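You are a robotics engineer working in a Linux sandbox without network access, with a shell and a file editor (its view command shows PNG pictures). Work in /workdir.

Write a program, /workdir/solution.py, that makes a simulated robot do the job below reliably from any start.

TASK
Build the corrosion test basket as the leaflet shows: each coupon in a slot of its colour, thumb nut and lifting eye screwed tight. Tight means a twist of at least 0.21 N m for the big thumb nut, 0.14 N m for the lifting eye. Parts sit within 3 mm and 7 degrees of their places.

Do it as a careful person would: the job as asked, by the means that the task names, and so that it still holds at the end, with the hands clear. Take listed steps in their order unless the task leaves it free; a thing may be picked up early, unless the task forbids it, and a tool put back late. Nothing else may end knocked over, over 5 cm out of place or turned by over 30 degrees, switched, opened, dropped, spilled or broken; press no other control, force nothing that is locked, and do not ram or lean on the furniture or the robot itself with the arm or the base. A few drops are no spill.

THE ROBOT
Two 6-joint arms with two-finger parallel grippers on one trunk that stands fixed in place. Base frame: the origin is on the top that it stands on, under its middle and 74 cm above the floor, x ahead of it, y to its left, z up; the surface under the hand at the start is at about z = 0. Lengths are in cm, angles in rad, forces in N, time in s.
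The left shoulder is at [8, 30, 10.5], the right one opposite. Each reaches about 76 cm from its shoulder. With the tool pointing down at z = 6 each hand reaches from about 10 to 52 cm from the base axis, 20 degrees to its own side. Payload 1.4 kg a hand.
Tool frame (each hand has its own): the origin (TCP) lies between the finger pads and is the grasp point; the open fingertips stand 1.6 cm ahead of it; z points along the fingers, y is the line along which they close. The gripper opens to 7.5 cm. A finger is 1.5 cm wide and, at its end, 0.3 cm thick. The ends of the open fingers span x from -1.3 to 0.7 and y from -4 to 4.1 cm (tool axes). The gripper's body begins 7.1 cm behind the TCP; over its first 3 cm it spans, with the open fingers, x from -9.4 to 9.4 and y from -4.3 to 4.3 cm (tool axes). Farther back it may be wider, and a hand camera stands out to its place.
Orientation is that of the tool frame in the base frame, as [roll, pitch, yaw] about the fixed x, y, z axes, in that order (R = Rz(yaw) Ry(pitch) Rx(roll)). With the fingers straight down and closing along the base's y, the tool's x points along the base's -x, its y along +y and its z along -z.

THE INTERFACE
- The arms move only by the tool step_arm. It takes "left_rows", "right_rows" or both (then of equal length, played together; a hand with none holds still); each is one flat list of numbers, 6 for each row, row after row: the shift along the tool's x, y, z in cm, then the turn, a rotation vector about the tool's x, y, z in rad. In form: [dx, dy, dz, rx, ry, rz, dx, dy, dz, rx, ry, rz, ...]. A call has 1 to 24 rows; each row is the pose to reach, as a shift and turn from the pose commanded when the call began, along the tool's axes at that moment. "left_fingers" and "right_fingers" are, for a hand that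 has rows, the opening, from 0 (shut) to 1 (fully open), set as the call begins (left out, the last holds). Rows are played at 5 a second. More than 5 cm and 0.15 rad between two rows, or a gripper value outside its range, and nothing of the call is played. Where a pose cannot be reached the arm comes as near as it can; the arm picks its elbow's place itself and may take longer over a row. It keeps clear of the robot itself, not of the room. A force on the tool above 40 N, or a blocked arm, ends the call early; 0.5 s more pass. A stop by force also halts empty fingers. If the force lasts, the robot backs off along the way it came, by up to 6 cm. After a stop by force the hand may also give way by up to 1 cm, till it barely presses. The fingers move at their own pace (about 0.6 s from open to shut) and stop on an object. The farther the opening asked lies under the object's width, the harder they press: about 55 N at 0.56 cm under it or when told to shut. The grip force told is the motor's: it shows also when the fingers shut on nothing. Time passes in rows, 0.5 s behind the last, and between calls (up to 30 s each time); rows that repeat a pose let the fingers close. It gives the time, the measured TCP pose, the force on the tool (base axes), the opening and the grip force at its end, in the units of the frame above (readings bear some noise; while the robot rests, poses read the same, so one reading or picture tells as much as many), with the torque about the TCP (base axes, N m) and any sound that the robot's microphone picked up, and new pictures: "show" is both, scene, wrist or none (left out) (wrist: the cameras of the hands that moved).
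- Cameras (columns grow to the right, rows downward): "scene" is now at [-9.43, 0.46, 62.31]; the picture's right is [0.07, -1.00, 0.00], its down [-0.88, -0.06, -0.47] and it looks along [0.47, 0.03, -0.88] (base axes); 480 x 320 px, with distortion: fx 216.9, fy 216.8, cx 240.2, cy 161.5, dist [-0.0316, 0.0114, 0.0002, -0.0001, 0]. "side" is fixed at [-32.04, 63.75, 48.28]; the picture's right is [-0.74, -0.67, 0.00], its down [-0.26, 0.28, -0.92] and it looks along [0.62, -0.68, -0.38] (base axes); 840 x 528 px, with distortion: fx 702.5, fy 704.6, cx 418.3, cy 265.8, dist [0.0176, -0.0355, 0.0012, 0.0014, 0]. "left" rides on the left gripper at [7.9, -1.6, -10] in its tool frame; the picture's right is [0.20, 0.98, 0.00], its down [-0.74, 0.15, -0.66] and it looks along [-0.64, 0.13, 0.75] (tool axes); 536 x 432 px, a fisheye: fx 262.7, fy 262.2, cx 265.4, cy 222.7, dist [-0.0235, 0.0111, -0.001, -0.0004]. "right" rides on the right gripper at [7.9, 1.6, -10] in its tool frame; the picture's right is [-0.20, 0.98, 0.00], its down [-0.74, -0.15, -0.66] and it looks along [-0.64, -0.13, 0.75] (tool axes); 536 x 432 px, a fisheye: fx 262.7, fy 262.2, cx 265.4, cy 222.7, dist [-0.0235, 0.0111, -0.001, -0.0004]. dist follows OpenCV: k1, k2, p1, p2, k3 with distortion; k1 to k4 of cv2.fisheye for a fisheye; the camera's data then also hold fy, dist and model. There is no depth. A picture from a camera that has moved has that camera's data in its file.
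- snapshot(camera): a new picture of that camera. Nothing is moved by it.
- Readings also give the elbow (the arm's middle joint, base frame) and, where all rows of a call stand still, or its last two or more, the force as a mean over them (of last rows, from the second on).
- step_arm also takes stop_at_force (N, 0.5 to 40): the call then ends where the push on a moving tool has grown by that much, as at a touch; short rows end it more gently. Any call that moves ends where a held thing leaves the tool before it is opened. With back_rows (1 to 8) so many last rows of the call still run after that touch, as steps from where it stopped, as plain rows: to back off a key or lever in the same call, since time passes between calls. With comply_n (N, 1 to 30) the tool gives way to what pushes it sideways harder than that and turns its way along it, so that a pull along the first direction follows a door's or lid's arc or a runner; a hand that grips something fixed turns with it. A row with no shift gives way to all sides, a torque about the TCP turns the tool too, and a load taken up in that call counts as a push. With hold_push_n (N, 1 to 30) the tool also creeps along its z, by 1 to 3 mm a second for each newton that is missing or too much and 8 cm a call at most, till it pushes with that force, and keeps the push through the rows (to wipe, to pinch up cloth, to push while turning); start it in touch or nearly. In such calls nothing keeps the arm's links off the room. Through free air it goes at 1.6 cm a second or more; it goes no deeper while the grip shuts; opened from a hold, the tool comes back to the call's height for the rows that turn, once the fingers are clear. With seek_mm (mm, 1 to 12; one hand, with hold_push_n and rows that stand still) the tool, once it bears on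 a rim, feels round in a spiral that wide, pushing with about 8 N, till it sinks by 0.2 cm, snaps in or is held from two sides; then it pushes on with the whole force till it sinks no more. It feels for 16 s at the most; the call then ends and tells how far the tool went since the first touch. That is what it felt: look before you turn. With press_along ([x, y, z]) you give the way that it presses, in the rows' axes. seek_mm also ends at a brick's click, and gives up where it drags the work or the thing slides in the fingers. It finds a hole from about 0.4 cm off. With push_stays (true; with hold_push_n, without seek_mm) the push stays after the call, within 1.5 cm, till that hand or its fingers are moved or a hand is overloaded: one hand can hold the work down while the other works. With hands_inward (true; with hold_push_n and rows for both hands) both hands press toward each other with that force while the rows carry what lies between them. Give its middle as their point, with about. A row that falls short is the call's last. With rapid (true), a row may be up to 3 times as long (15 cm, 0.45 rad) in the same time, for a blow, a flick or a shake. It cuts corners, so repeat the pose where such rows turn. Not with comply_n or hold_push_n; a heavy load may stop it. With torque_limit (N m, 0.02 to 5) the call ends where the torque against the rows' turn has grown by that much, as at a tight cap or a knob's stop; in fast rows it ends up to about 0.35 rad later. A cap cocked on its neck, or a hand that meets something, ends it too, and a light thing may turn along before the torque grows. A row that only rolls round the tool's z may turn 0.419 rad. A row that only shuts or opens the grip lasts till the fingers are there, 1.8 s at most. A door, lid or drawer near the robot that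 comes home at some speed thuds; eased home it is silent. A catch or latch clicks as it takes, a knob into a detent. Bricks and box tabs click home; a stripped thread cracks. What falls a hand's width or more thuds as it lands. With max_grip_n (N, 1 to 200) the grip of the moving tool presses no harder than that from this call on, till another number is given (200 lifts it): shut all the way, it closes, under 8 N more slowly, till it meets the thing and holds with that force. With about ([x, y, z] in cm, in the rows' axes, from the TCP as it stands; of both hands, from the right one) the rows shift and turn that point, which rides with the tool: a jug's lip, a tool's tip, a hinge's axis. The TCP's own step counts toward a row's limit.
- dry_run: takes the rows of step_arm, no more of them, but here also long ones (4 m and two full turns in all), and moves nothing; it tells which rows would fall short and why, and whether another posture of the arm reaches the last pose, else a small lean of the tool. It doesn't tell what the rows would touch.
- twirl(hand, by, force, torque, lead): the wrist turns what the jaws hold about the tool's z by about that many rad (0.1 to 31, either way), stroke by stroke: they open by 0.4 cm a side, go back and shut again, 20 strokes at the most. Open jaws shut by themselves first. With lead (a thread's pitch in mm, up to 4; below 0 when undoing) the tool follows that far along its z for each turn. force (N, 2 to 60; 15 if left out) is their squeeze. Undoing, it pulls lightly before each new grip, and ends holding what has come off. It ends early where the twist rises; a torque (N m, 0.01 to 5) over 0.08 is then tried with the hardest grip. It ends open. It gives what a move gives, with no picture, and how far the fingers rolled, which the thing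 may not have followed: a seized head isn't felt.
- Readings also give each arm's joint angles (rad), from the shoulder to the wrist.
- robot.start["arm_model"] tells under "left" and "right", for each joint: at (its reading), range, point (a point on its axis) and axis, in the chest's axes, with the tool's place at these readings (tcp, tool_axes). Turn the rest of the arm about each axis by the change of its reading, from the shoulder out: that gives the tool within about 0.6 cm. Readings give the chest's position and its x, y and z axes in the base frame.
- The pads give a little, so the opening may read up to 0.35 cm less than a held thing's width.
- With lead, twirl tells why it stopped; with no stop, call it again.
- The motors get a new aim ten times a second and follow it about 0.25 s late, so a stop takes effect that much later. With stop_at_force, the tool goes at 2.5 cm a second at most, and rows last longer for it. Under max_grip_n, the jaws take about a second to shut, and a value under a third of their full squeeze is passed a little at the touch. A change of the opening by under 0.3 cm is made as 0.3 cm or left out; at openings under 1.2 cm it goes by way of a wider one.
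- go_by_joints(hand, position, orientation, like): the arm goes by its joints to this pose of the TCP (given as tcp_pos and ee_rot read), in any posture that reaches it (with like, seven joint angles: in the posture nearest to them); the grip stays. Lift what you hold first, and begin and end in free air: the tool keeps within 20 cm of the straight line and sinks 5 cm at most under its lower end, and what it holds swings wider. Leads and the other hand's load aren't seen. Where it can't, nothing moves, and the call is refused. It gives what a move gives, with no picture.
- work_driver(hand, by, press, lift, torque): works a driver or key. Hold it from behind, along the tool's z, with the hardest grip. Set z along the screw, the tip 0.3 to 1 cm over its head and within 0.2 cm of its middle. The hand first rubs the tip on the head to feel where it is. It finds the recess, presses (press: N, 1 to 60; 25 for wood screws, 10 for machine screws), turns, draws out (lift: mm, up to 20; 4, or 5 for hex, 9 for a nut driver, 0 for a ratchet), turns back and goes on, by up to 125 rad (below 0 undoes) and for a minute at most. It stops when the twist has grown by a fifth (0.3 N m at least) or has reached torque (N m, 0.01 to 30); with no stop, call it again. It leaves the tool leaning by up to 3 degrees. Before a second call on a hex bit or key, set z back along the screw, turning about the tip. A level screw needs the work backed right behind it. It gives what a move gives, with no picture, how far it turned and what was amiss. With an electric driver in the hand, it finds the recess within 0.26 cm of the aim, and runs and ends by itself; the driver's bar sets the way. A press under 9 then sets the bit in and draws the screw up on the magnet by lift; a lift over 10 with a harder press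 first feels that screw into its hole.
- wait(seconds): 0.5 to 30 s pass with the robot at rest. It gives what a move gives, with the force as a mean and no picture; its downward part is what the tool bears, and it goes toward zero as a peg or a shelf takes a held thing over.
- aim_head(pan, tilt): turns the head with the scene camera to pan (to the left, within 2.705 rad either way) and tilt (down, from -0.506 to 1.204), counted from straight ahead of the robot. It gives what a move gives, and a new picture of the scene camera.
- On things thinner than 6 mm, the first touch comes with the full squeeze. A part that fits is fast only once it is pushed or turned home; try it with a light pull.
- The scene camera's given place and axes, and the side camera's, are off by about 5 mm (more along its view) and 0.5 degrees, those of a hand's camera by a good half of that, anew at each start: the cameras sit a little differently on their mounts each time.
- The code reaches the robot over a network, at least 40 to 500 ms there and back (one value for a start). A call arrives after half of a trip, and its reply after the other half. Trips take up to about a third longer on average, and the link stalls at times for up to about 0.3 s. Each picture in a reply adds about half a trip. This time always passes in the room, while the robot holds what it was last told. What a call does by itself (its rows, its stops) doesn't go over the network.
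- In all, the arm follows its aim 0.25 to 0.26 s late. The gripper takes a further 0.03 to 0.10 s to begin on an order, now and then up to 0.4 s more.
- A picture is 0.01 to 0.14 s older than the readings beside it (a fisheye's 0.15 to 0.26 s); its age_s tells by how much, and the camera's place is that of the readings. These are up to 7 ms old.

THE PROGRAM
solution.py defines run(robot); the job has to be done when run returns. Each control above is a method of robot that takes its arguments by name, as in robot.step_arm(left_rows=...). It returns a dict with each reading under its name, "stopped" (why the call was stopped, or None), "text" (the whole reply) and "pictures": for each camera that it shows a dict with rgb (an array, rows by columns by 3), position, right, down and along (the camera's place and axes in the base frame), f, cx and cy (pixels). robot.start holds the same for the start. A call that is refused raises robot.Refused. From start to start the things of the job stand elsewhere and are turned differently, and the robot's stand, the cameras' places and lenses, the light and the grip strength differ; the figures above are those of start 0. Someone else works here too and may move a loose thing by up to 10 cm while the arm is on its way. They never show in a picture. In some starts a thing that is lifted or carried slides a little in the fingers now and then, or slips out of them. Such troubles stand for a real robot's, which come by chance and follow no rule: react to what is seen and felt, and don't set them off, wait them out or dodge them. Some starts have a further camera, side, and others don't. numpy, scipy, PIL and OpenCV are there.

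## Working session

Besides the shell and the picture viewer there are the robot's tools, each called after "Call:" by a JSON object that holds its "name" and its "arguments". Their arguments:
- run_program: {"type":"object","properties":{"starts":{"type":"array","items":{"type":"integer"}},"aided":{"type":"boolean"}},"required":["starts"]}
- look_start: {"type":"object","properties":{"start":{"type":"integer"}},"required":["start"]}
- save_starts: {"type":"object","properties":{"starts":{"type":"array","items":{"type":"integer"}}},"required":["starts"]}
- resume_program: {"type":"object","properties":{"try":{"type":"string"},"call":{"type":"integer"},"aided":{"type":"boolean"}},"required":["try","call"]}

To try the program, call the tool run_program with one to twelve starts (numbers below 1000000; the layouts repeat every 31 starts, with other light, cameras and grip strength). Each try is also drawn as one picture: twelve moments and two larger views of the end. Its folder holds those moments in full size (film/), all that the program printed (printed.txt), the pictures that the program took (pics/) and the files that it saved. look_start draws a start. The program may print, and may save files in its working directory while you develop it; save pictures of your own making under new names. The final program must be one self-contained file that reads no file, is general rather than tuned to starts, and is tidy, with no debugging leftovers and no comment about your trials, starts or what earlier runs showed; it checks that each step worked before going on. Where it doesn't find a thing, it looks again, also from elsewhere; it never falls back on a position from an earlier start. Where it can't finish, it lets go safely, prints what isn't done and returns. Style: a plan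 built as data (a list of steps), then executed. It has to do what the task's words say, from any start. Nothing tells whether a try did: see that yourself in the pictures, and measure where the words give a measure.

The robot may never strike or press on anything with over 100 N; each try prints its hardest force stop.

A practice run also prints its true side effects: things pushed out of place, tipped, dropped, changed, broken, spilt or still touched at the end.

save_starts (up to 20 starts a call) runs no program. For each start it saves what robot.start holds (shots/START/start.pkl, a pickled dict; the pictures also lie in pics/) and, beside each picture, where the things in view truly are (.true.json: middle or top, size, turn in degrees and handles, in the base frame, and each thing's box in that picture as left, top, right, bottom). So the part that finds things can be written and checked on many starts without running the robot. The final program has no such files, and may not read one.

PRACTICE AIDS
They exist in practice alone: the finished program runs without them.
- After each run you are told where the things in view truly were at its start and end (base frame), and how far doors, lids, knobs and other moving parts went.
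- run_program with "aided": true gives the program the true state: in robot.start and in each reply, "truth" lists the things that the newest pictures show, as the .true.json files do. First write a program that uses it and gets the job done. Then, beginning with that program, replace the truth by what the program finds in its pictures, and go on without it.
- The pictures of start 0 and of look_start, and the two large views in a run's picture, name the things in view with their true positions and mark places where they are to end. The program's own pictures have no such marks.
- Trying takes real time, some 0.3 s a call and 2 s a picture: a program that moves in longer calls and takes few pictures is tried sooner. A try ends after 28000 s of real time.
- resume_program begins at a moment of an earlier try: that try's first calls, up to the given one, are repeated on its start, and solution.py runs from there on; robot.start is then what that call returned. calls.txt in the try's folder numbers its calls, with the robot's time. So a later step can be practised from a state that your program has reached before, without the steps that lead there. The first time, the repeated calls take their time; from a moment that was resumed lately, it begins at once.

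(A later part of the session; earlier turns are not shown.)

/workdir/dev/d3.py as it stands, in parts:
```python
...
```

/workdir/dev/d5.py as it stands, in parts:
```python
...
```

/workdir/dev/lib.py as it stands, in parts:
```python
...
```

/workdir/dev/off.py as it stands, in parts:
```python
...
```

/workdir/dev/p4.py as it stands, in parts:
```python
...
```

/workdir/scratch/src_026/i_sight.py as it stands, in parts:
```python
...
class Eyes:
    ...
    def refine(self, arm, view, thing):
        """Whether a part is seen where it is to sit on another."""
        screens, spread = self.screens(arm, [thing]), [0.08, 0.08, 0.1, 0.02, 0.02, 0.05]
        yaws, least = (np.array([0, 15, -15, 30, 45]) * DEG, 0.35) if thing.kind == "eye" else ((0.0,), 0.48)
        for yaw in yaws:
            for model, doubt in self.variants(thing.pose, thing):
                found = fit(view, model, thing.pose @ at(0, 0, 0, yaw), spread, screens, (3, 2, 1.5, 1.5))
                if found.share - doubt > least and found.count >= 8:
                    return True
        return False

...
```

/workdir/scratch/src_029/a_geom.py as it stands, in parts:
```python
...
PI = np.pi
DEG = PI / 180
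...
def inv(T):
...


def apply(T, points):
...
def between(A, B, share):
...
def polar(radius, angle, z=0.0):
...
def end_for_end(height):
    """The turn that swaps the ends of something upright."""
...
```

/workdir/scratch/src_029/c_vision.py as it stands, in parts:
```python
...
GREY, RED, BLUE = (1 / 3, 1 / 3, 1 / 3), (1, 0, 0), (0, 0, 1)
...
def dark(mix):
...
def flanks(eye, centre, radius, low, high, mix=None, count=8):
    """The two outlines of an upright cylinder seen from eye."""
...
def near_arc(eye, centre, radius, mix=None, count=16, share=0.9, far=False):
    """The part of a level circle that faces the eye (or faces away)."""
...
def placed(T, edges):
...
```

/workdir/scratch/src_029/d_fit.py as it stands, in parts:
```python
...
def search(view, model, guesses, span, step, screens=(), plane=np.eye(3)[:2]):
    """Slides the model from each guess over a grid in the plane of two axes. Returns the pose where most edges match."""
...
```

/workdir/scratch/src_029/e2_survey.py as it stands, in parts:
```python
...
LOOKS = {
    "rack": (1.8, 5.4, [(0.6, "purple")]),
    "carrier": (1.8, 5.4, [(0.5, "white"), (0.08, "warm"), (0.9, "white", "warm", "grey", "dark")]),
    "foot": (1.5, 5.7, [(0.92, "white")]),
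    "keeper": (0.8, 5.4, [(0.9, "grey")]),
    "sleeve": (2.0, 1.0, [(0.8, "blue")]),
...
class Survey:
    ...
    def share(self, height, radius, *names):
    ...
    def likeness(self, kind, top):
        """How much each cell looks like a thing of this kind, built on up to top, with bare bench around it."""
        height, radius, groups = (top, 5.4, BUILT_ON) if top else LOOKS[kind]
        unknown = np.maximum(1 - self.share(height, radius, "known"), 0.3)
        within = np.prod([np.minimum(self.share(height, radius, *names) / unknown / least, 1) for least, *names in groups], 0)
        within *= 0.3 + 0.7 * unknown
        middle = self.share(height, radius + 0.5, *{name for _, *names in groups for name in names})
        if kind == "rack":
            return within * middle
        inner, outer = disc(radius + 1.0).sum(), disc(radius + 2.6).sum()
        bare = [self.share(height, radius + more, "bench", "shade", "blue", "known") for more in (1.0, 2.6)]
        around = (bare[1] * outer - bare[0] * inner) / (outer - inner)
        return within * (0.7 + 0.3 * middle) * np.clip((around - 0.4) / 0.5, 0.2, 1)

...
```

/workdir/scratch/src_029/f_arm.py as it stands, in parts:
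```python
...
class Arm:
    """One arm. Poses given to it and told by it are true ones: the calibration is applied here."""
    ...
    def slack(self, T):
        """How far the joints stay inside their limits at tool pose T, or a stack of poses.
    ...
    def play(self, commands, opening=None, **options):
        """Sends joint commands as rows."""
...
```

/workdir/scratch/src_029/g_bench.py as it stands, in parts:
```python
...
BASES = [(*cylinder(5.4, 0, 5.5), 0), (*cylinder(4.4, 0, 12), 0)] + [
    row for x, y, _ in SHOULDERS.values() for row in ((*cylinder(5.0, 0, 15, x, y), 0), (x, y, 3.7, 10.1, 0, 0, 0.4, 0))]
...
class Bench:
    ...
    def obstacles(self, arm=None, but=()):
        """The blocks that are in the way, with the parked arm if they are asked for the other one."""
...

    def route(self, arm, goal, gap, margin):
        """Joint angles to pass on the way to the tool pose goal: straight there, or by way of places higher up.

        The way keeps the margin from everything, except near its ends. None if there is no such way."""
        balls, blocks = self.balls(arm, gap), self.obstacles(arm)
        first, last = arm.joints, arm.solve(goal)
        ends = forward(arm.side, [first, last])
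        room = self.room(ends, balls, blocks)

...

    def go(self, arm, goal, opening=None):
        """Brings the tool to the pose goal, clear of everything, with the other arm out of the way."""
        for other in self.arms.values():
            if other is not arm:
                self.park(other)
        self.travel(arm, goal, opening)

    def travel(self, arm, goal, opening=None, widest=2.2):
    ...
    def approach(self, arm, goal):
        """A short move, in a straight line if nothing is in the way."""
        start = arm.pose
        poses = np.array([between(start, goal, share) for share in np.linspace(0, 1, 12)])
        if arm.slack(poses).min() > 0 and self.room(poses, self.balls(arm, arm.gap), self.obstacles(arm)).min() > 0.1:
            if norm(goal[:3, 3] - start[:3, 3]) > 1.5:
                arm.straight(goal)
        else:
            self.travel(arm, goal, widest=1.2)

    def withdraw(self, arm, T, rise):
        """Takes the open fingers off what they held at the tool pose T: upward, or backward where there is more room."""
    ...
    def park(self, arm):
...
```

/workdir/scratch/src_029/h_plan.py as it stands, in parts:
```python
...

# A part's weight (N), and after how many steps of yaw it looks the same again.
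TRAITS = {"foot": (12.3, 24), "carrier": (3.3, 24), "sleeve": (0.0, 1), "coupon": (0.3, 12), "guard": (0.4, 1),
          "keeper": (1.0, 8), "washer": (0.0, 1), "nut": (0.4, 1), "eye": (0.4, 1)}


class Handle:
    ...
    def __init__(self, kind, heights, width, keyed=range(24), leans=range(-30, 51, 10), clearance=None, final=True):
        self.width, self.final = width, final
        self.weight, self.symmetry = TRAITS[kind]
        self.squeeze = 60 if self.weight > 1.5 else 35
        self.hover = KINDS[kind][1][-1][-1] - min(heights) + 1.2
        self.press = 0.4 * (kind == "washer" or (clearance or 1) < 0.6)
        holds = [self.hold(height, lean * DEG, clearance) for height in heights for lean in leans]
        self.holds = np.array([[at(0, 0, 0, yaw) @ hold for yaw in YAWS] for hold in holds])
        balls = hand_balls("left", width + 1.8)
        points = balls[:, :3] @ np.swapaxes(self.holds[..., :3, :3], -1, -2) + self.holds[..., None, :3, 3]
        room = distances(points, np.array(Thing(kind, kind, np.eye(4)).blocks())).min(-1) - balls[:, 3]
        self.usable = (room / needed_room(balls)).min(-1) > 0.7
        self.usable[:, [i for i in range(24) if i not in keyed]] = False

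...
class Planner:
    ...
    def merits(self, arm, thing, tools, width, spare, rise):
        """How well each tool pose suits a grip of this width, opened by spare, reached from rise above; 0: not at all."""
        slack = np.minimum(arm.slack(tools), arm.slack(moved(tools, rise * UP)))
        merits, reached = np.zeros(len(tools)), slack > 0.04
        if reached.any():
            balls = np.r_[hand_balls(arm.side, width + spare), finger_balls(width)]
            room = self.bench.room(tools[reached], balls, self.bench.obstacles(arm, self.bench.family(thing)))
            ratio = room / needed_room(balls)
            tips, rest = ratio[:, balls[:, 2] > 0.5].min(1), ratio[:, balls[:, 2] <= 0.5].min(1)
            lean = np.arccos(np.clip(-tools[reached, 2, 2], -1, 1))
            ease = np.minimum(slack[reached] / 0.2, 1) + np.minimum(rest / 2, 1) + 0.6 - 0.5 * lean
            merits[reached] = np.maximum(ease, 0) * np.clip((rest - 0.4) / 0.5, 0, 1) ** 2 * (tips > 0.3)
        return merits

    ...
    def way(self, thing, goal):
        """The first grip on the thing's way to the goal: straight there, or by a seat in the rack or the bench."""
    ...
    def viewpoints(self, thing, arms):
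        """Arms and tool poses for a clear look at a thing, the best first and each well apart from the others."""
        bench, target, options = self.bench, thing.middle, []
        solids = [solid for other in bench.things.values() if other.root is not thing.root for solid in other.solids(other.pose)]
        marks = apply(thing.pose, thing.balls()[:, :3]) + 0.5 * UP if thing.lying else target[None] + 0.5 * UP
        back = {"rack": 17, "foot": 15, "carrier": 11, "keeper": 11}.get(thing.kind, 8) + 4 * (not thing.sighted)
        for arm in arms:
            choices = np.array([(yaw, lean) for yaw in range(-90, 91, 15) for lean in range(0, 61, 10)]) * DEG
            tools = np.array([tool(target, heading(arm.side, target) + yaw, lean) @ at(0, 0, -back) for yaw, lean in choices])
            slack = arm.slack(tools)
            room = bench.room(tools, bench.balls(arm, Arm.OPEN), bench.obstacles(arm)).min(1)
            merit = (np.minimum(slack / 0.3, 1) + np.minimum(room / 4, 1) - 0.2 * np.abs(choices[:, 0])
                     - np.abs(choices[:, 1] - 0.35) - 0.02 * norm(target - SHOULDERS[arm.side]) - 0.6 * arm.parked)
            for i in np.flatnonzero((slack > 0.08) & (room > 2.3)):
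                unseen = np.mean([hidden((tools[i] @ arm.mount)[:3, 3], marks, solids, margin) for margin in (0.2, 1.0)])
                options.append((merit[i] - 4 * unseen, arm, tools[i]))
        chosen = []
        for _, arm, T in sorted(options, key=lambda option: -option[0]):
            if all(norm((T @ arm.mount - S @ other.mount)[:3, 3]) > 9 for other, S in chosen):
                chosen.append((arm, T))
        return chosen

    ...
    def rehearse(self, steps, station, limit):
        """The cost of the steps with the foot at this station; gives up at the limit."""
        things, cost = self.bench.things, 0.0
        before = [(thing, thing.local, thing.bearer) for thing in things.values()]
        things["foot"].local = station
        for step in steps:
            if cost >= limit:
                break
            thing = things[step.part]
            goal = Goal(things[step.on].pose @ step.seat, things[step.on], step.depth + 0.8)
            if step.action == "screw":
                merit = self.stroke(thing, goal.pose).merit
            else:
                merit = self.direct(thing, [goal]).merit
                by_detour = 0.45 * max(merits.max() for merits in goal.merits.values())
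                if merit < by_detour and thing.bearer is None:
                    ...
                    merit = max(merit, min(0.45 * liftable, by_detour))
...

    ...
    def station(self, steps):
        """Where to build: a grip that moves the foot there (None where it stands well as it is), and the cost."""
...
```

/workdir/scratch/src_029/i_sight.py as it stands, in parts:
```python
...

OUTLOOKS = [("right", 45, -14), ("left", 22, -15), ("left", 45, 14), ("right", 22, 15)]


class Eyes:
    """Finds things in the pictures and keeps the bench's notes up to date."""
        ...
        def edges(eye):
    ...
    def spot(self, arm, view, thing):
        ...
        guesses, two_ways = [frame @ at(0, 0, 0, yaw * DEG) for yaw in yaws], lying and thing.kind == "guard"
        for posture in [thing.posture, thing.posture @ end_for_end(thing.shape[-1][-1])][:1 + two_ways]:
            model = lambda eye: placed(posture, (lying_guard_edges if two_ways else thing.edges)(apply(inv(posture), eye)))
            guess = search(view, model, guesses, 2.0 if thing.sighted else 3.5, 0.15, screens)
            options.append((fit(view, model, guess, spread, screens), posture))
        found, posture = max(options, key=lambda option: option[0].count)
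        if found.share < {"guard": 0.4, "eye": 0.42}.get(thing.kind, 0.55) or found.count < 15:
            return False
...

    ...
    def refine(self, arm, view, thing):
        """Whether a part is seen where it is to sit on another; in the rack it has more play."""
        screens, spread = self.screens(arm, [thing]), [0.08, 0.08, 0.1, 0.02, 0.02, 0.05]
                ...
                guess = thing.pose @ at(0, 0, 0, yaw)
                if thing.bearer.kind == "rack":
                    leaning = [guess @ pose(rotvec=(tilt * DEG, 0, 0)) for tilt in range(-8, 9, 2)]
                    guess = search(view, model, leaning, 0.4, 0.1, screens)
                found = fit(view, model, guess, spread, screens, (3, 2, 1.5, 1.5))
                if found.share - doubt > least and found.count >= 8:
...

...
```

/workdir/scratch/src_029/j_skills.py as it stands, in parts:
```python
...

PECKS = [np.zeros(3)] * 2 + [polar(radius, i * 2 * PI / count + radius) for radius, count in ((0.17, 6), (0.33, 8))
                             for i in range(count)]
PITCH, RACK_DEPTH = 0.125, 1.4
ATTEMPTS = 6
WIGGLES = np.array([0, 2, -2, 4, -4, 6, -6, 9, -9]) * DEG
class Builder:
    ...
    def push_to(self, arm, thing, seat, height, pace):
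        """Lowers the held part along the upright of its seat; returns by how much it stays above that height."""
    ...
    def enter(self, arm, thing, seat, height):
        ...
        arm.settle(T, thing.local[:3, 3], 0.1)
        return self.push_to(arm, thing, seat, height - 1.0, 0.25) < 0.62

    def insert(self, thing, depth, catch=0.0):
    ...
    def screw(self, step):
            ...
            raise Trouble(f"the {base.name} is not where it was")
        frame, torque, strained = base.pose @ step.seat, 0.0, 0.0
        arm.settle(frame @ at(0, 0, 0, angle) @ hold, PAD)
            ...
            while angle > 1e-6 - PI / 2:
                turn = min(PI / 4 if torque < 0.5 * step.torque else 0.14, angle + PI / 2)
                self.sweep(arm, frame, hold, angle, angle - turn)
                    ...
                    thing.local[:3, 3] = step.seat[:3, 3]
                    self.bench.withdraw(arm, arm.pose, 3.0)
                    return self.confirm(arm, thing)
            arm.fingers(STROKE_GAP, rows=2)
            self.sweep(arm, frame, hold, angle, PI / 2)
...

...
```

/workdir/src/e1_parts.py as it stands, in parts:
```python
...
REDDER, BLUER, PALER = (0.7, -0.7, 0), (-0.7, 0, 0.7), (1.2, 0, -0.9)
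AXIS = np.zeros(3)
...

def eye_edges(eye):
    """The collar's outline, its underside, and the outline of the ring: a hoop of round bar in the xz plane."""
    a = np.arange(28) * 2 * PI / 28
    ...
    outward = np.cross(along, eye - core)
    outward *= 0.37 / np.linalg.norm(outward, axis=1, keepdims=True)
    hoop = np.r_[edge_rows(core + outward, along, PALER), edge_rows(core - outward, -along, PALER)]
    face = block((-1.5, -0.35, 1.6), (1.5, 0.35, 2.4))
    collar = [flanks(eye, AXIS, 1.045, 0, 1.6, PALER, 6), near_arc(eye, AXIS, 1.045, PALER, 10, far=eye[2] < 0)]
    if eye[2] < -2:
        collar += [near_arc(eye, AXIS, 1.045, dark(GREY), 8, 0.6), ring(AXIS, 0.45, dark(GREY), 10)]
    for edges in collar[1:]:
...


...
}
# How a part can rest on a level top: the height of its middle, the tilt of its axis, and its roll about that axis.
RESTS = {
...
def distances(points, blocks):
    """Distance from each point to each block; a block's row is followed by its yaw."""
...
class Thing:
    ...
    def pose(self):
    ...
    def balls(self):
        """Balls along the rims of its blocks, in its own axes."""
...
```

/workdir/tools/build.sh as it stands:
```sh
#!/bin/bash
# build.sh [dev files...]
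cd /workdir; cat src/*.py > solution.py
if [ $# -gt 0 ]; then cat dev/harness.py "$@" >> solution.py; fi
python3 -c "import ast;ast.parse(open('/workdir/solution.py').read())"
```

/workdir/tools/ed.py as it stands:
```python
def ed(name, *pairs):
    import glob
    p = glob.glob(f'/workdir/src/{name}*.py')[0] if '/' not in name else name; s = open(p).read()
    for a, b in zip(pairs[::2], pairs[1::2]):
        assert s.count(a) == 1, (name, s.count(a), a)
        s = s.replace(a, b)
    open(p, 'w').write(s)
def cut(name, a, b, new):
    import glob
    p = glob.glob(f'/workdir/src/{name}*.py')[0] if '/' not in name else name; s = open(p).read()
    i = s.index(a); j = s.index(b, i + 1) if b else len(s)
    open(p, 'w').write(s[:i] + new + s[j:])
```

```bash
cd /workdir && PYTHONPATH=tools python3 - <<'E'
from ed import *
ed('e1', 'def eye_edges(eye):\n    """The collar\'s outline, its underside, and the outline of the ring: a hoop of round bar in the xz plane."""',
 'def eye_edges(eye, shade=0.0):\n    """The outlines of the collar and of the ring, a hoop of round bar in the xz plane, less a rim of shade."""',
 'outward *= 0.37 / np', 'outward *= (0.37 - shade) / np',
 '''    collar = [flanks(eye, AXIS, 1.045, 0, 1.6, PALER, 6), near_arc(eye, AXIS, 1.045, PALER, 10, far=eye[2] < 0)]''',
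 '''    radius = 1.045 - shade
    collar = [flanks(eye, AXIS, radius, 0, 1.6, PALER, 6), near_arc(eye, AXIS, radius, PALER, 10, far=eye[2] < 0)]''',
 'near_arc(eye, AXIS, 1.045, dark(GREY), 8, 0.6)', 'near_arc(eye, AXIS, radius, dark(GREY), 8, 0.6)',
 '''# How a part can rest on a level top''', '''LYING_EDGES = {"guard": lying_guard_edges, "eye": lambda eye: eye_edges(eye, 0.045)}
# How a part can rest on a level top''')
ed('i_', '''        for posture in [thing.posture, thing.posture @ end_for_end(thing.shape[-1][-1])][:1 + two_ways]:
            model = lambda eye: placed(posture, (lying_guard_edges if two_ways else thing.edges)(apply(inv(posture), eye)))
''', '''        edges = LYING_EDGES.get(thing.kind, thing.edges) if lying else thing.edges
        for posture in [thing.posture, thing.posture @ end_for_end(thing.shape[-1][-1])][:1 + two_ways]:
            model = lambda eye: placed(posture, edges(apply(inv(posture), eye)))
''',
'''                if thing.bearer.kind == "rack":
                    leaning = [guess @ pose(rotvec=(tilt * DEG, 0, 0)) for tilt in range(-8, 9, 2)]
                    guess = search(view, model, leaning, 0.4, 0.1, screens)
''', '''                if thing.bearer.kind in PLAY_IN:
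                    span, most = PLAY_IN[thing.bearer.kind]
                    leaning = [guess @ pose(rotvec=(tilt * DEG, 0, 0)) for tilt in range(-most, most + 1, 2)]
                    guess = search(view, model, leaning, span, 0.1, screens)
''',
'''"""Whether a part is seen where it is to sit on another; in the rack it has more play."""''', '''"""Whether a part is seen where it is to sit on another."""''',
'''("right", 22, 15)]
''', '''("right", 22, 15)]
# How far a part may be shifted in its seat, and by how many degrees it may lean there.
PLAY_IN = {"rack": (0.4, 8), "carrier": (0.1, 4)}
''')
ed('e2', '''        within = np.prod([np.minimum(self.share(height, radius, *names) / unknown / least, 1) for least, *names in groups], 0)
''', '''        within = np.prod([np.minimum(self.share(level, radius, *names) / unknown / least, 1)
                          for least, *names in groups for level in {height, LOOKS[kind][0]}], 0)
''')
ed('g_', '''    def go(self, arm, goal, opening=None):
        """Brings the tool to the pose goal, clear of everything, with the other arm out of the way."""
        for other in self.arms.values():
            if other is not arm:
                self.park(other)
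        self.travel(arm, goal, opening)
''', '''    def make_way_for(self, arm):
        for other in self.arms.values():
            if other is not arm:
                self.park(other)

    def go(self, arm, goal, opening=None):
        """Brings the tool to the pose goal, clear of everything, with the other arm out of the way."""
        self.make_way_for(arm)
        self.travel(arm, goal, opening)
''', '''        start = arm.pose
        poses = np.array([between(start, goal''', '''        self.make_way_for(arm)
        start = arm.pose
        poses = np.array([between(start, goal''',
'''    def route(self, arm, goal, gap, margin):''', '''    def leeway(self, poses, balls):
        """For each pose, less than 1 where the hand comes so near the robot's bases that the arm may balk."""
        points = balls[:, :3] @ np.swapaxes(poses[:, :3, :3], 1, 2) + poses[:, None, :3, 3]
        room = distances(points.astype(np.float32), np.array(BASES, np.float32)).min(2) - balls[:, 3]
        return np.interp(room.min(1), (2, 5), (0.6, 1))

    def route(self, arm, goal, gap, margin):''')
ed('h_', '''# A part's weight (N), and after how many steps of yaw it looks the same again.
TRAITS = {"foot": (12.3, 24), "carrier": (3.3, 24), "sleeve": (0.0, 1), "coupon": (0.3, 12), "guard": (0.4, 1),
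          "keeper": (1.0, 8), "washer": (0.0, 1), "nut": (0.4, 1), "eye": (0.4, 1)}
''', '''# A part's weight and the squeeze that holds it (N), and after how many steps of yaw it looks the same again.
TRAITS = {"foot": (12.3, 60, 24), "carrier": (3.3, 60, 24), "sleeve": (0.0, 60, 1), "coupon": (0.3, 35, 12),
          "guard": (0.4, 35, 1), "keeper": (1.0, 35, 8), "washer": (0.0, 35, 1), "nut": (0.4, 35, 1),
          "eye": (0.4, 60, 1)}
''', '''        self.weight, self.symmetry = TRAITS[kind]
        self.squeeze = 60 if self.weight > 1.5 else 35
''', '''        self.weight, self.squeeze, self.symmetry = TRAITS[kind]
''',
'''reached = np.zeros(len(tools)), slack > 0.04
''', '''reached = np.zeros(len(tools)), slack > (0.04 if rise else -0.015)
''',
'''            merits[reached] = np.maximum(ease, 0) * np.clip((rest - 0.4) / 0.5, 0, 1) ** 2 * (tips > 0.3)
''', '''            ease *= np.interp(slack[reached], (-0.015, 0.04), (0.05, 1)) * self.bench.leeway(tools[reached], balls[::3])
            merits[reached] = np.maximum(ease, 0) * np.clip((rest - 0.4) / 0.5, 0, 1) ** 2 * (tips > 0.3)
''',
'''            room = bench.room(tools, bench.balls(arm, Arm.OPEN), bench.obstacles(arm)).min(1)
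            merit = (np.minimum(slack / 0.3, 1) + np.minimum(room / 4, 1) - 0.2''', '''            room = bench.room(tools, bench.balls(arm, Arm.OPEN), bench.obstacles(arm)).min(1)
            merit = (np.minimum(slack / 0.3, 1) + np.minimum(room / 5, 1) - 0.2''',
'''        things, cost = self.bench.things, 0.0
''', '''        things, cost = self.bench.things, 1.5 * max(17 - station[0, 3], 0)
''')
ed('j_', '''PECKS = [np.zeros(3)] * 2 + [polar(radius, i * 2 * PI / count + radius) for radius, count in ((0.17, 6), (0.33, 8))
                             for i in range(count)]
''', '''PECKS = [np.zeros(3)] * 2 + [polar(0.1 * np.sqrt(i), 2.4 * i) for i in range(2, 30)]
''', 'ATTEMPTS = 6', 'ATTEMPTS = 8',
'''        return self.push_to(arm, thing, seat, height - 1.0, 0.25) < 0.62
''', '''        deep = 1.4 if height > 3 else 1.0
        return self.push_to(arm, thing, seat, height - deep, 0.25) < 0.22 + 0.4 * deep
''',
'frame, torque, strained = base.pose @ step.seat, 0.0, 0.0', 'frame, torque, strained = base.pose @ step.seat, step.torque, 0.0',
'turn = min(PI / 4 if', 'turn = min(PI / 6 if',
'''                    self.bench.withdraw(arm, arm.pose, 3.0)
                    return''', '''                    self.bench.withdraw(arm, arm.pose, 3.0)
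                    base.sighted = False  # The twist may have turned it on the bench.
                    return''')
E
(python3 dev/d5.py spot_eye > scratch/new_spot_eye.txt; paste <(cut -c1-32 scratch/old_spot_eye.txt) scratch/new_spot_eye.txt) ; python3 dev/d3.py 029_start71 677 536; python3 dev/p4.py 029_start63:$(ls runs/029_start63/states | sed 's/.pkl//' | sort -n | tail -1) | cut -c1-90; nproc
```

```text
029_start63 12 True 0.5 [ -1.29 	029_start63 12 True 0.52 [ -1.29   0.62   3.17   0.   117.28 -27.08]
029_start63 184 True 0.65 [-0.44	029_start63 184 True 0.55 [-0.43  0.03 -0.21  0.    1.57 -0.36]
029_start66 14 True 0.52 [ -0.27	029_start66 14 True 0.56 [ -0.38   1.21   5.48   0.   166.94 -38.54]
029_start66 256 True 0.47 [-0.01	029_start66 256 True 0.45 [ 0.03 -0.12 -0.49  0.   -2.31  0.53]
029_start66 301 True 0.62 [ 0.1 	029_start66 301 True 0.57 [ 0.03 -0.06  0.05  0.   -3.56  0.82]
029_start66 303 True 0.62 [ 0.17	029_start66 303 True 0.54 [ 0.22 -0.28  0.22  0.    0.8  -0.19]
029_start67 16 True 0.61 [ 0.38 	029_start67 16 True 0.73 [ 0.41 -0.18 -0.46  0.   -1.36  0.31]
029_start67 250 True 0.61 [-0.09	029_start67 250 True 0.57 [-0.08  0.05  0.16  0.    0.69 -0.16]
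029_start67 258 True 0.66 [ 0.43	029_start67 258 True 0.69 [ 0.53  0.06 -0.23  0.   -1.22  0.28]
029_start67 260 True 0.7 [-0.28 	029_start67 260 True 0.62 [-0.29 -0.19  0.26  0.    2.67 -0.62]
029_start68 17 True 0.7 [-0.19 -	029_start68 17 True 0.72 [-0.07 -0.23 -0.31  0.   -4.25  0.98]
029_start68 243 True 0.74 [-0.78	029_start68 243 True 0.6 [-0.75 -0.12  0.28  0.    0.04 -0.01]
029_start70 14 True 0.8 [  1.72 	029_start70 14 True 0.86 [  1.78   0.48   1.5   -0.   -67.46  15.57]
029_start71 14 True 0.54 [   0.8	029_start71 14 True 0.55 [   0.97    1.09    3.97   -0.   -134.47   31.05]
029_start71 235 True 0.79 [ 0.37	029_start71 235 True 0.7 [ 0.34  0.17 -1.05  0.   -0.64  0.15]
029_start71 243 True 0.77 [-0.2 	029_start71 243 True 0.84 [-0.24 -0.1  -0.65 -0.   -0.61  0.14]
029_start71 245 True 0.51 [-0.04	029_start71 245 True 0.55 [ 0.04 -0.11  0.11  0.   -0.61  0.14]
029_start72 17 True 0.69 [ 0.3  	029_start72 17 True 0.58 [ 0.3   0.    0.51  0.   15.43 -3.56]
029_start72 180 True 0.77 [-0.13	029_start72 180 True 0.65 [-0.14 -0.23 -0.04  0.    0.1  -0.02]
029_start74 16 True 0.86 [  2.69	029_start74 16 True 0.83 [  2.8    0.28   1.65   0.   -67.97  15.69]
029_start74 184 True 0.51 [ 0.56	029_start74 184 True 0.53 [ 0.41  0.24  0.26  0.   -1.53  0.35]
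029_start74 185 True 0.55 [-0.1 	029_start74 185 True 0.55 [-0.19  0.36 -0.01  0.    3.92 -0.9 ]
029_start74 193 True 0.52 [-0.49	029_start74 193 True 0.58 [-0.44  0.09  0.27  0.    7.8  -1.8 ]
029_start75 15 True 0.6 [   2.31	029_start75 15 True 0.58 [   2.34    0.34    2.64   -0.   -126.27   29.15]
029_start75 237 True 0.61 [ 0.12	029_start75 237 True 0.58 [ 0.06  0.02 -0.22  0.   -0.3   0.07]
029_start80 14 True 0.73 [   3.2	029_start80 14 True 0.77 [   3.42    0.35    2.32   -0.   -123.79   28.58]
029_start91 15 True 0.58 [   1.8	029_start91 15 True 0.61 [   1.79    0.92    4.31   -0.   -162.94   37.62]
029_start91 179 True 0.64 [ 0.2 	029_start91 179 True 0.59 [ 0.23  0.38 -0.33 -0.    0.09 -0.02]
029_start91 187 True 0.83 [-0.39	029_start91 187 True 0.81 [-0.45  0.03 -0.08 -0.    0.26 -0.06]
029_start91 189 True 0.56 [ 0.41	029_start91 189 True 0.5 [ 0.41 -0.06  0.1   0.   -1.14  0.26]
mean 0.6419999999999998	mean 0.6259999999999999
[27.14  2.95  0.07] 10.372342891206427 [(array([26.8,  4.4]), 0.56), (array([16.4, 49.6]), 0.2), (array([46. ,  5.2]), 0.2), (array([46.8, 17.6]), 0.2)]
029_start63:446 [15.11 -8.92  0.05]
left offsets [-0.42  0.74 -2.19 -2.24  2.2  -2.93] shunned 0
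 row 0 best half-turn slack -0.55 merit 0.0 lo [ 0.88  1.34 -0.24  2.97  1.28  0.14] hi [ 
 row 1 best half-turn slack -0.49 merit 0.0 lo [ 0.92  1.38 -0.24  3.04  1.34  0.11] hi [ 
 row 2 best half-turn slack -0.37 merit 0.0 lo [ 0.96  1.42 -0.11  3.12  1.41  0.07] hi [ 
 row 3 best half-turn slack -0.11 merit 0.0 lo [1.   1.54 0.28 3.18 1.32 0.57] hi [ 3.66  
 row 4 best half-turn slack -0.12 merit 0.0 lo [1.03 1.54 0.49 3.01 1.24 0.53] hi [ 3.7   
 row 5 best half-turn slack -0.14 merit 0.0 lo [1.06 1.43 0.48 2.87 1.15 0.49] hi [ 3.73  
 row 6 best half-turn slack -0.17 merit 0.0 lo [1.02 1.33 0.46 2.72 1.06 0.44] hi [ 3.69  
right offsets [ 0.33  0.23  0.41 -3.16 -1.33 -2.65] shunned 0
 row 0 best half-turn slack -0.10 merit 0.0 lo [3.22 0.66 1.05 2.97 1.37 0.12] hi [ 1.05  
 row 1 best half-turn slack -0.03 merit 0.0 lo [3.29 0.7  1.12 3.01 1.42 0.06] hi [ 1.08  
 row 2 best half-turn slack 0.03 merit 1.55 lo [3.36 0.85 1.18 3.03 1.48 0.8 ] hi [1.05 1.
 row 3 best half-turn slack 0.02 merit 1.2 lo [3.43 0.84 1.25 2.95 1.39 0.73] hi [1.12 2.0
 row 4 best half-turn slack 0.01 merit 0.72 lo [3.5  0.84 1.32 2.88 1.3  0.67] hi [1.19 2.
 row 5 best half-turn slack -0.01 merit 0.15 lo [3.54 0.76 1.31 2.81 1.21 0.6 ] hi [ 1.23 
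 row 6 best half-turn slack -0.04 merit 0.0 lo [3.47 0.67 1.3  2.73 1.13 0.53] hi [ 1.16  
2
```

```bash
cd /workdir && PYTHONPATH=tools python3 - <<'E'
from ed import *
ed('i_','''{"guard": 0.4, "eye": 0.42}.get(thing.kind, 0.55)''','''(0.4 if thing.kind in LYING_EDGES else 0.55)''')
E
ls shots | tr '\n' ' '; export OMP_NUM_THREADS=1 OPENBLAS_NUM_THREADS=1; (python3 dev/p1.py $(seq 0 12) 14 15 > scratch/p1a.txt 2>&1 &) ; timeout 560 python3 dev/p1.py $(seq 16 30) > scratch/p1b.txt 2>&1; sleep 15; cat scratch/p1a.txt scratch/p1b.txt | sed 's/co://g; s/gu://g'
```

```text
0 1 10 11 12 14 15 16 17 18 19 2 20 21 22 23 24 25 26 27 28 29 3 30 31 32 33 34 4 44 5 6 7 8 9 0 t6 cost 2.3 [16.5  8.7] -> [18.  -1.5] l2.4(20)  ca:l2.3(-25) sl:r2.0(-20) r2.6(5) r2.6(0) r2.2(15) r2.3(35) r2.3(35) r2.6(-5) r2.6(0) r2.5(0) r2.5(10) ke:l2.4(20) wa:r2.4(20) nu:r2.4(20) scr:r2.2(10) ey:r1.7(90) scr:r2.0(5)
1 t7 cost 2.5 [21.1 18.2] -> [30.  6.] l2.4(20)  ca:l2.2(-25) sl:r2.2(-30) l2.6(5) r2.1(15) r2.3(15) l2.3(35) l2.3(35) r2.3(35) r2.4(20) r2.4(-10) r2.5(-10) ke:l2.4(20) wa:l2.4(20) nu:r2.4(20) scr:l2.1(10) ey:l1.9(85) scr:l1.8(5)
2 t7 cost 1.9 [43.4  4. ] -> [18.   1.5] l2.3(30)  ca:l2.3(-25) sl:l2.3(-30) r2.5(10) r2.6(5) r2.6(5) r2.6(0) l2.0(20) r2.3(35) r2.5(10) r2.5(0) r2.5(0) ke:l2.4(20) wa:l2.4(-20) nu:l2.4(-20) scr:l2.2(10) ey:l1.9(85) scr:l2.0(5)
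3 t8 cost 4.6 [25.1 -2. ]  ca:l2.2(-20) sl:r2.3(-30) r2.6(5) r2.6(0) r2.3(35) r2.3(35) r2.6(0) r2.6(5) r2.6(0) r2.6(0) r2.5(10) ke:l2.4(20) wa:r2.4(-20) nu:l2.4(20) scr:r2.1(10) ey:viar1.6(33)r1.9(85) scr:r1.8(5)
4 t7 cost 2.8 [22.8 -2.5]  ca:l2.0(-25) sl:r2.3(-30) r2.6(5) r2.6(0) r2.3(35) r2.3(35) r2.6(0) r2.3(15) r2.5(10) r2.6(0) r2.5(10) ke:l2.4(20) wa:r2.4(20) nu:r2.2(-20) scr:r2.1(10) ey:r1.1(80) scr:r1.9(5)
5 t7 cost 5.2 [22.   9.7]  ca:l2.3(-25) sl:l2.1(-20) r2.4(-5) l2.3(15) r2.3(35) r2.1(15) r2.3(15) r1.9(20) r2.5(0) r2.4(20) r2.3(20) ke:l2.4(20) wa:l2.4(20) nu:l2.4(10) scr:l2.4(0) ey:viar1.7(23)r2.0(80) scr:l2.1(0)
6 t6 cost 1.7 [11.6 11.1] -> [21.  9.] l2.4(20)  ca:l2.2(-25) sl:l2.1(-30) r2.3(15) r2.4(-5) l2.3(15) r2.3(35) r2.2(15) r2.3(15) r2.5(0) r2.5(-10) r2.4(20) ke:l2.4(20) wa:l2.5(10) nu:l2.4(10) scr:l2.4(0) ey:r2.0(80) scr:l2.1(0)
7 t8 cost 5.1 [25.  2.]  ca:l2.1(-25) sl:r2.2(-30) r2.5(0) r2.3(35) r2.4(-5) r2.5(10) r2.5(10) r2.3(15) r2.6(0) r2.5(10) r2.5(10) ke:l2.4(20) wa:l2.4(20) nu:l2.2(10) scr:l2.0(10) ey:vial1.7(43)l2.0(80) scr:l1.8(5)
8 t12 cost 4.2 [25.6 16.1] -> [37.5 18. ] l2.4(20)  ca:l2.3(-25) sl:l2.3(-30) l2.6(5) l2.5(10) l2.3(15) l2.3(35) l2.3(35) r2.3(35) l2.1(30) l2.3(30) r2.3(30) ke:l2.4(20) wa:l2.4(20) nu:l2.3(-20) scr:l2.0(10) ey:l1.1(80) scr:l1.8(5)
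9 t17 cost 7.1 [33.9  2. ] -> [22.5 -1.5] l2.4(20)  ca:l2.4(-25) sl:r2.2(-20) r2.5(10) r2.3(15) r2.6(5) r2.6(5) r2.3(35) r2.4(-10) r2.5(10) r2.4(10) r2.6(0) ke:l2.4(20) wa:l2.4(20) nu:r2.4(20) scr:r2.1(10) ey:vial1.6(13)l2.0(80) scr:r1.9(5)
10 t4 cost 1.1 [28.6 21. ]  ca:l2.2(-25) sl:l2.1(-30) l2.6(0) l2.6(0) l2.6(0) l2.5(10) l1.8(30) l2.4(-15) l2.4(20) l2.4(-20) l2.3(30) ke:l2.4(20) wa:l2.4(10) nu:l2.4(20) scr:l2.4(0) ey:r1.9(80) scr:l2.1(0)
11 t7 cost 3.5 [36.6  0. ] -> [30. -3.] r2.3(30)  ca:l2.2(-25) sl:r2.3(-30) r2.3(35) r2.4(-25) r2.5(5) r2.5(10) r2.5(10) r2.4(-5) r2.6(0) r2.5(10) r2.4(-20) ke:l2.4(20) wa:r2.4(20) nu:r2.4(-20) scr:r1.9(10) ey:r1.8(90) scr:r1.2(5)
12 t7 cost 1.2 [22.6 -7.3]  ca:l2.0(-25) sl:r2.3(-30) r2.1(30) r2.3(35) r2.6(0) r2.6(0) r2.6(0) r2.6(0) r2.6(0) r2.6(0) r2.5(10) ke:l2.4(20) wa:r2.5(10) nu:r2.4(-20) scr:r2.3(0) ey:r1.7(85) scr:r2.0(5)
14 t7 cost 2.8 [31.   3.2] -> [25.5  6. ] l2.4(20)  ca:l2.2(-25) sl:l2.1(-20) r2.5(-5) l2.3(15) r2.5(-5) r2.3(15) r2.3(15) r2.3(15) r2.6(0) r2.4(20) r2.5(-10) ke:l2.4(20) wa:l2.4(20) nu:r1.6(-20) scr:l2.2(0) ey:r1.9(90) scr:l1.9(5)
15 t17 cost 6.7 [20.   8.5] -> [25.5  6. ] l2.4(20)  ca:l2.4(-25) sl:r2.3(-30) l2.6(5) r2.3(15) r2.3(15) l2.3(35) l2.3(15) r2.3(35) r2.4(20) r2.5(-10) r2.4(-10) ke:l2.4(20) wa:l2.4(20) nu:l1.5(-10) scr:l2.2(0) ey:vial1.7(-3)r2.0(80) scr:l1.9(5)
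16 t15 cost 5.8 [ 19.4 -10.4] -> [24. -9.] r2.4(20)  ca:r2.1(-25) sl:r2.3(-30) r2.6(0) r2.6(-5) r2.3(35) r2.6(0) r2.6(0) r2.5(0) r2.6(0) r2.6(0) r2.5(10) ke:r2.4(20) wa:r2.5(10) nu:r1.8(-10) scr:r2.4(0) ey:vial1.7(23)l2.0(80) scr:r2.0(5)
17 t6 cost 1.5 [15.2  7.3] -> [18.  6.] l2.4(20)  ca:l2.3(-25) sl:l2.1(-20) l2.3(15) r2.3(35) r2.6(0) r2.5(10) r2.5(10) r2.3(15) r2.6(0) r2.5(10) r2.5(10) ke:l2.4(20) wa:l2.4(20) nu:l2.4(10) scr:l2.4(0) ey:r1.9(85) scr:l2.0(0)
18 t6 cost 1.8 [14.4  4.9] -> [19.5  9. ] l2.4(20)  ca:l2.1(-25) sl:l2.3(-30) l2.5(10) l2.4(10) r2.6(-5) r2.3(15) r2.3(15) r2.3(15) r2.6(0) r2.4(20) r2.4(10) ke:l2.4(20) wa:l2.4(20) nu:l2.2(-20) scr:l2.4(0) ey:r1.9(90) scr:l2.1(0)
19 t5 cost 3.8 [39.8 26.1] -> [ 16.5 -10.5] l2.2(30)  ca:r1.9(-25) sl:r2.1(-30) r2.6(0) r2.6(0) r2.4(10) r2.1(35) r2.3(35) r2.2(-10) r2.6(0) r2.5(-10) r2.5(-10) ke:l2.4(20) wa:r2.4(10) nu:l2.4(20) scr:r2.4(0) ey:r1.5(80) scr:r2.0(0)
20 t6 cost 1.8 [36.7 15.1] -> [18.  10.5] l2.4(20)  ca:l2.0(-25) sl:r2.3(-30) r2.3(15) l2.4(5) l2.5(10) l2.5(10) l2.3(15) r2.3(15) l2.4(20) r2.5(-10) r2.4(20) ke:l2.4(20) wa:l2.4(20) nu:l2.4(20) scr:l2.4(0) ey:r1.9(85) scr:l2.0(0)
21 t7 cost 5.1 [25.5  1.8]  ca:l2.1(-25) sl:r2.3(-30) l2.0(20) r2.5(10) r2.5(10) r2.5(10) r2.6(0) r2.3(35) r2.5(10) r2.6(0) r2.5(-10) ke:l2.4(20) wa:r2.4(-20) nu:l2.4(20) scr:l2.0(10) ey:viar1.6(33)r1.9(90) scr:l1.8(5)
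22 t6 cost 5.5 [13.1 11.7] -> [18.   4.5] l2.4(20)  ca:l2.1(-25) sl:r2.2(-30) r2.5(10) r2.5(10) l2.4(10) l2.3(15) r2.5(10) r2.3(15) r2.4(10) r2.6(0) r2.5(10) ke:l2.2(-30) wa:l2.5(10) nu:r2.4(-20) scr:l2.3(0) ey:viar1.6(6)l1.9(85) scr:l2.0(5)
23 t7 cost 5.3 [21.8 14.6] -> [24.  10.5] l2.4(20)  ca:l2.2(-25) sl:l2.3(-30) l2.6(0) l2.6(5) l2.5(10) l2.3(35) l2.3(35) r2.3(35) l2.4(20) l2.3(30) r2.5(-10) ke:l2.4(20) wa:l2.5(10) nu:l2.4(20) scr:l2.4(0) ey:viar1.6(13)r1.9(90) scr:l2.0(0)
24 t6 cost 5.0 [17.5 10.8]  ca:l1.9(-25) sl:r2.1(-30) l2.5(10) l2.5(10) l2.5(10) r2.3(15) l2.1(30) l2.5(10) l2.4(20) r2.4(20) l2.4(20) ke:l2.4(20) wa:l2.4(20) nu:l2.4(20) scr:l2.4(0) ey:vial1.6(-3)r1.9(90) scr:l2.0(0)
25 t7 cost 3.0 [17.1 11. ] -> [16.5  0. ] l2.4(20)  ca:l2.4(-25) sl:r2.3(-30) r2.6(0) l2.1(15) l2.5(10) r2.3(35) r2.3(15) l2.3(40) r2.3(30) r2.5(-10) r2.4(20) ke:l2.4(20) wa:r2.4(-20) nu:l2.4(20) scr:r2.2(10) ey:l1.8(90) scr:r1.9(5)
26 t8 cost 2.9 [22.5 20.1] -> [16.5 10.5] l2.4(20)  ca:l2.0(-25) sl:l2.1(-30) l2.3(15) l2.6(0) l2.6(5) l2.5(10) r2.0(20) l2.3(35) r2.5(-10) r2.4(20) l2.3(30) ke:l2.4(20) wa:l2.4(20) nu:r2.4(20) scr:l2.4(0) ey:r2.0(80) scr:l2.0(0)
27 t9 cost 1.9 [23. 14.] -> [25.5  9. ] l2.4(20)  ca:l2.4(-25) sl:l2.3(-30) r2.3(15) l2.3(35) l2.6(5) l2.5(10) l2.3(15) r2.3(15) r2.5(-10) r2.5(-10) r2.4(20) ke:l2.4(20) wa:l2.4(10) nu:l2.4(20) scr:l2.3(0) ey:l1.7(90) scr:l2.0(5)
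28 t7 cost 1.1 [27.8  6.6]  ca:l2.2(-20) sl:l2.3(-30) l2.4(10) l2.3(15) r2.2(-5) r2.3(15) r2.3(15) l2.3(40) r2.5(-10) r2.4(20) r2.4(-20) ke:l2.4(20) wa:l2.4(20) nu:l2.4(-20) scr:l2.1(10) ey:r1.9(85) scr:l1.9(5)
29 t17 cost 6.9 [36.6 10.3] -> [19.5 -1.5] l2.4(20)  ca:l2.1(-25) sl:l2.2(-30) r2.3(35) r2.6(0) r2.6(5) r2.6(5) r2.5(10) r2.3(35) r2.6(0) r2.6(0) r2.3(30) ke:l2.4(20) wa:r2.4(20) nu:r2.4(20) scr:r2.1(0) ey:vial1.7(-6)l2.0(80) scr:r1.9(5)
30 t10 cost 5.8 [37.6  9.8] -> [27.  3.] r2.2(50)  ca:l2.3(-25) sl:r2.1(-30) l2.5(10) r2.3(35) r2.5(10) r2.5(10) r2.5(10) r2.3(35) r2.5(10) r2.5(10) r2.5(-10) ke:l2.4(20) wa:l2.4(-20) nu:r2.4(20) scr:l2.1(10) ey:vial1.6(13)r1.9(85) scr:l1.8(5)
```

```bash
cd /workdir && tools/build.sh dev/trace.py dev/r1.py && rm -rf scratch/src_030 && cp -r src scratch/src_030 && df -h . | tail -1
```

```text
/dev/vda        252G  4.8G   77G   6% /
```

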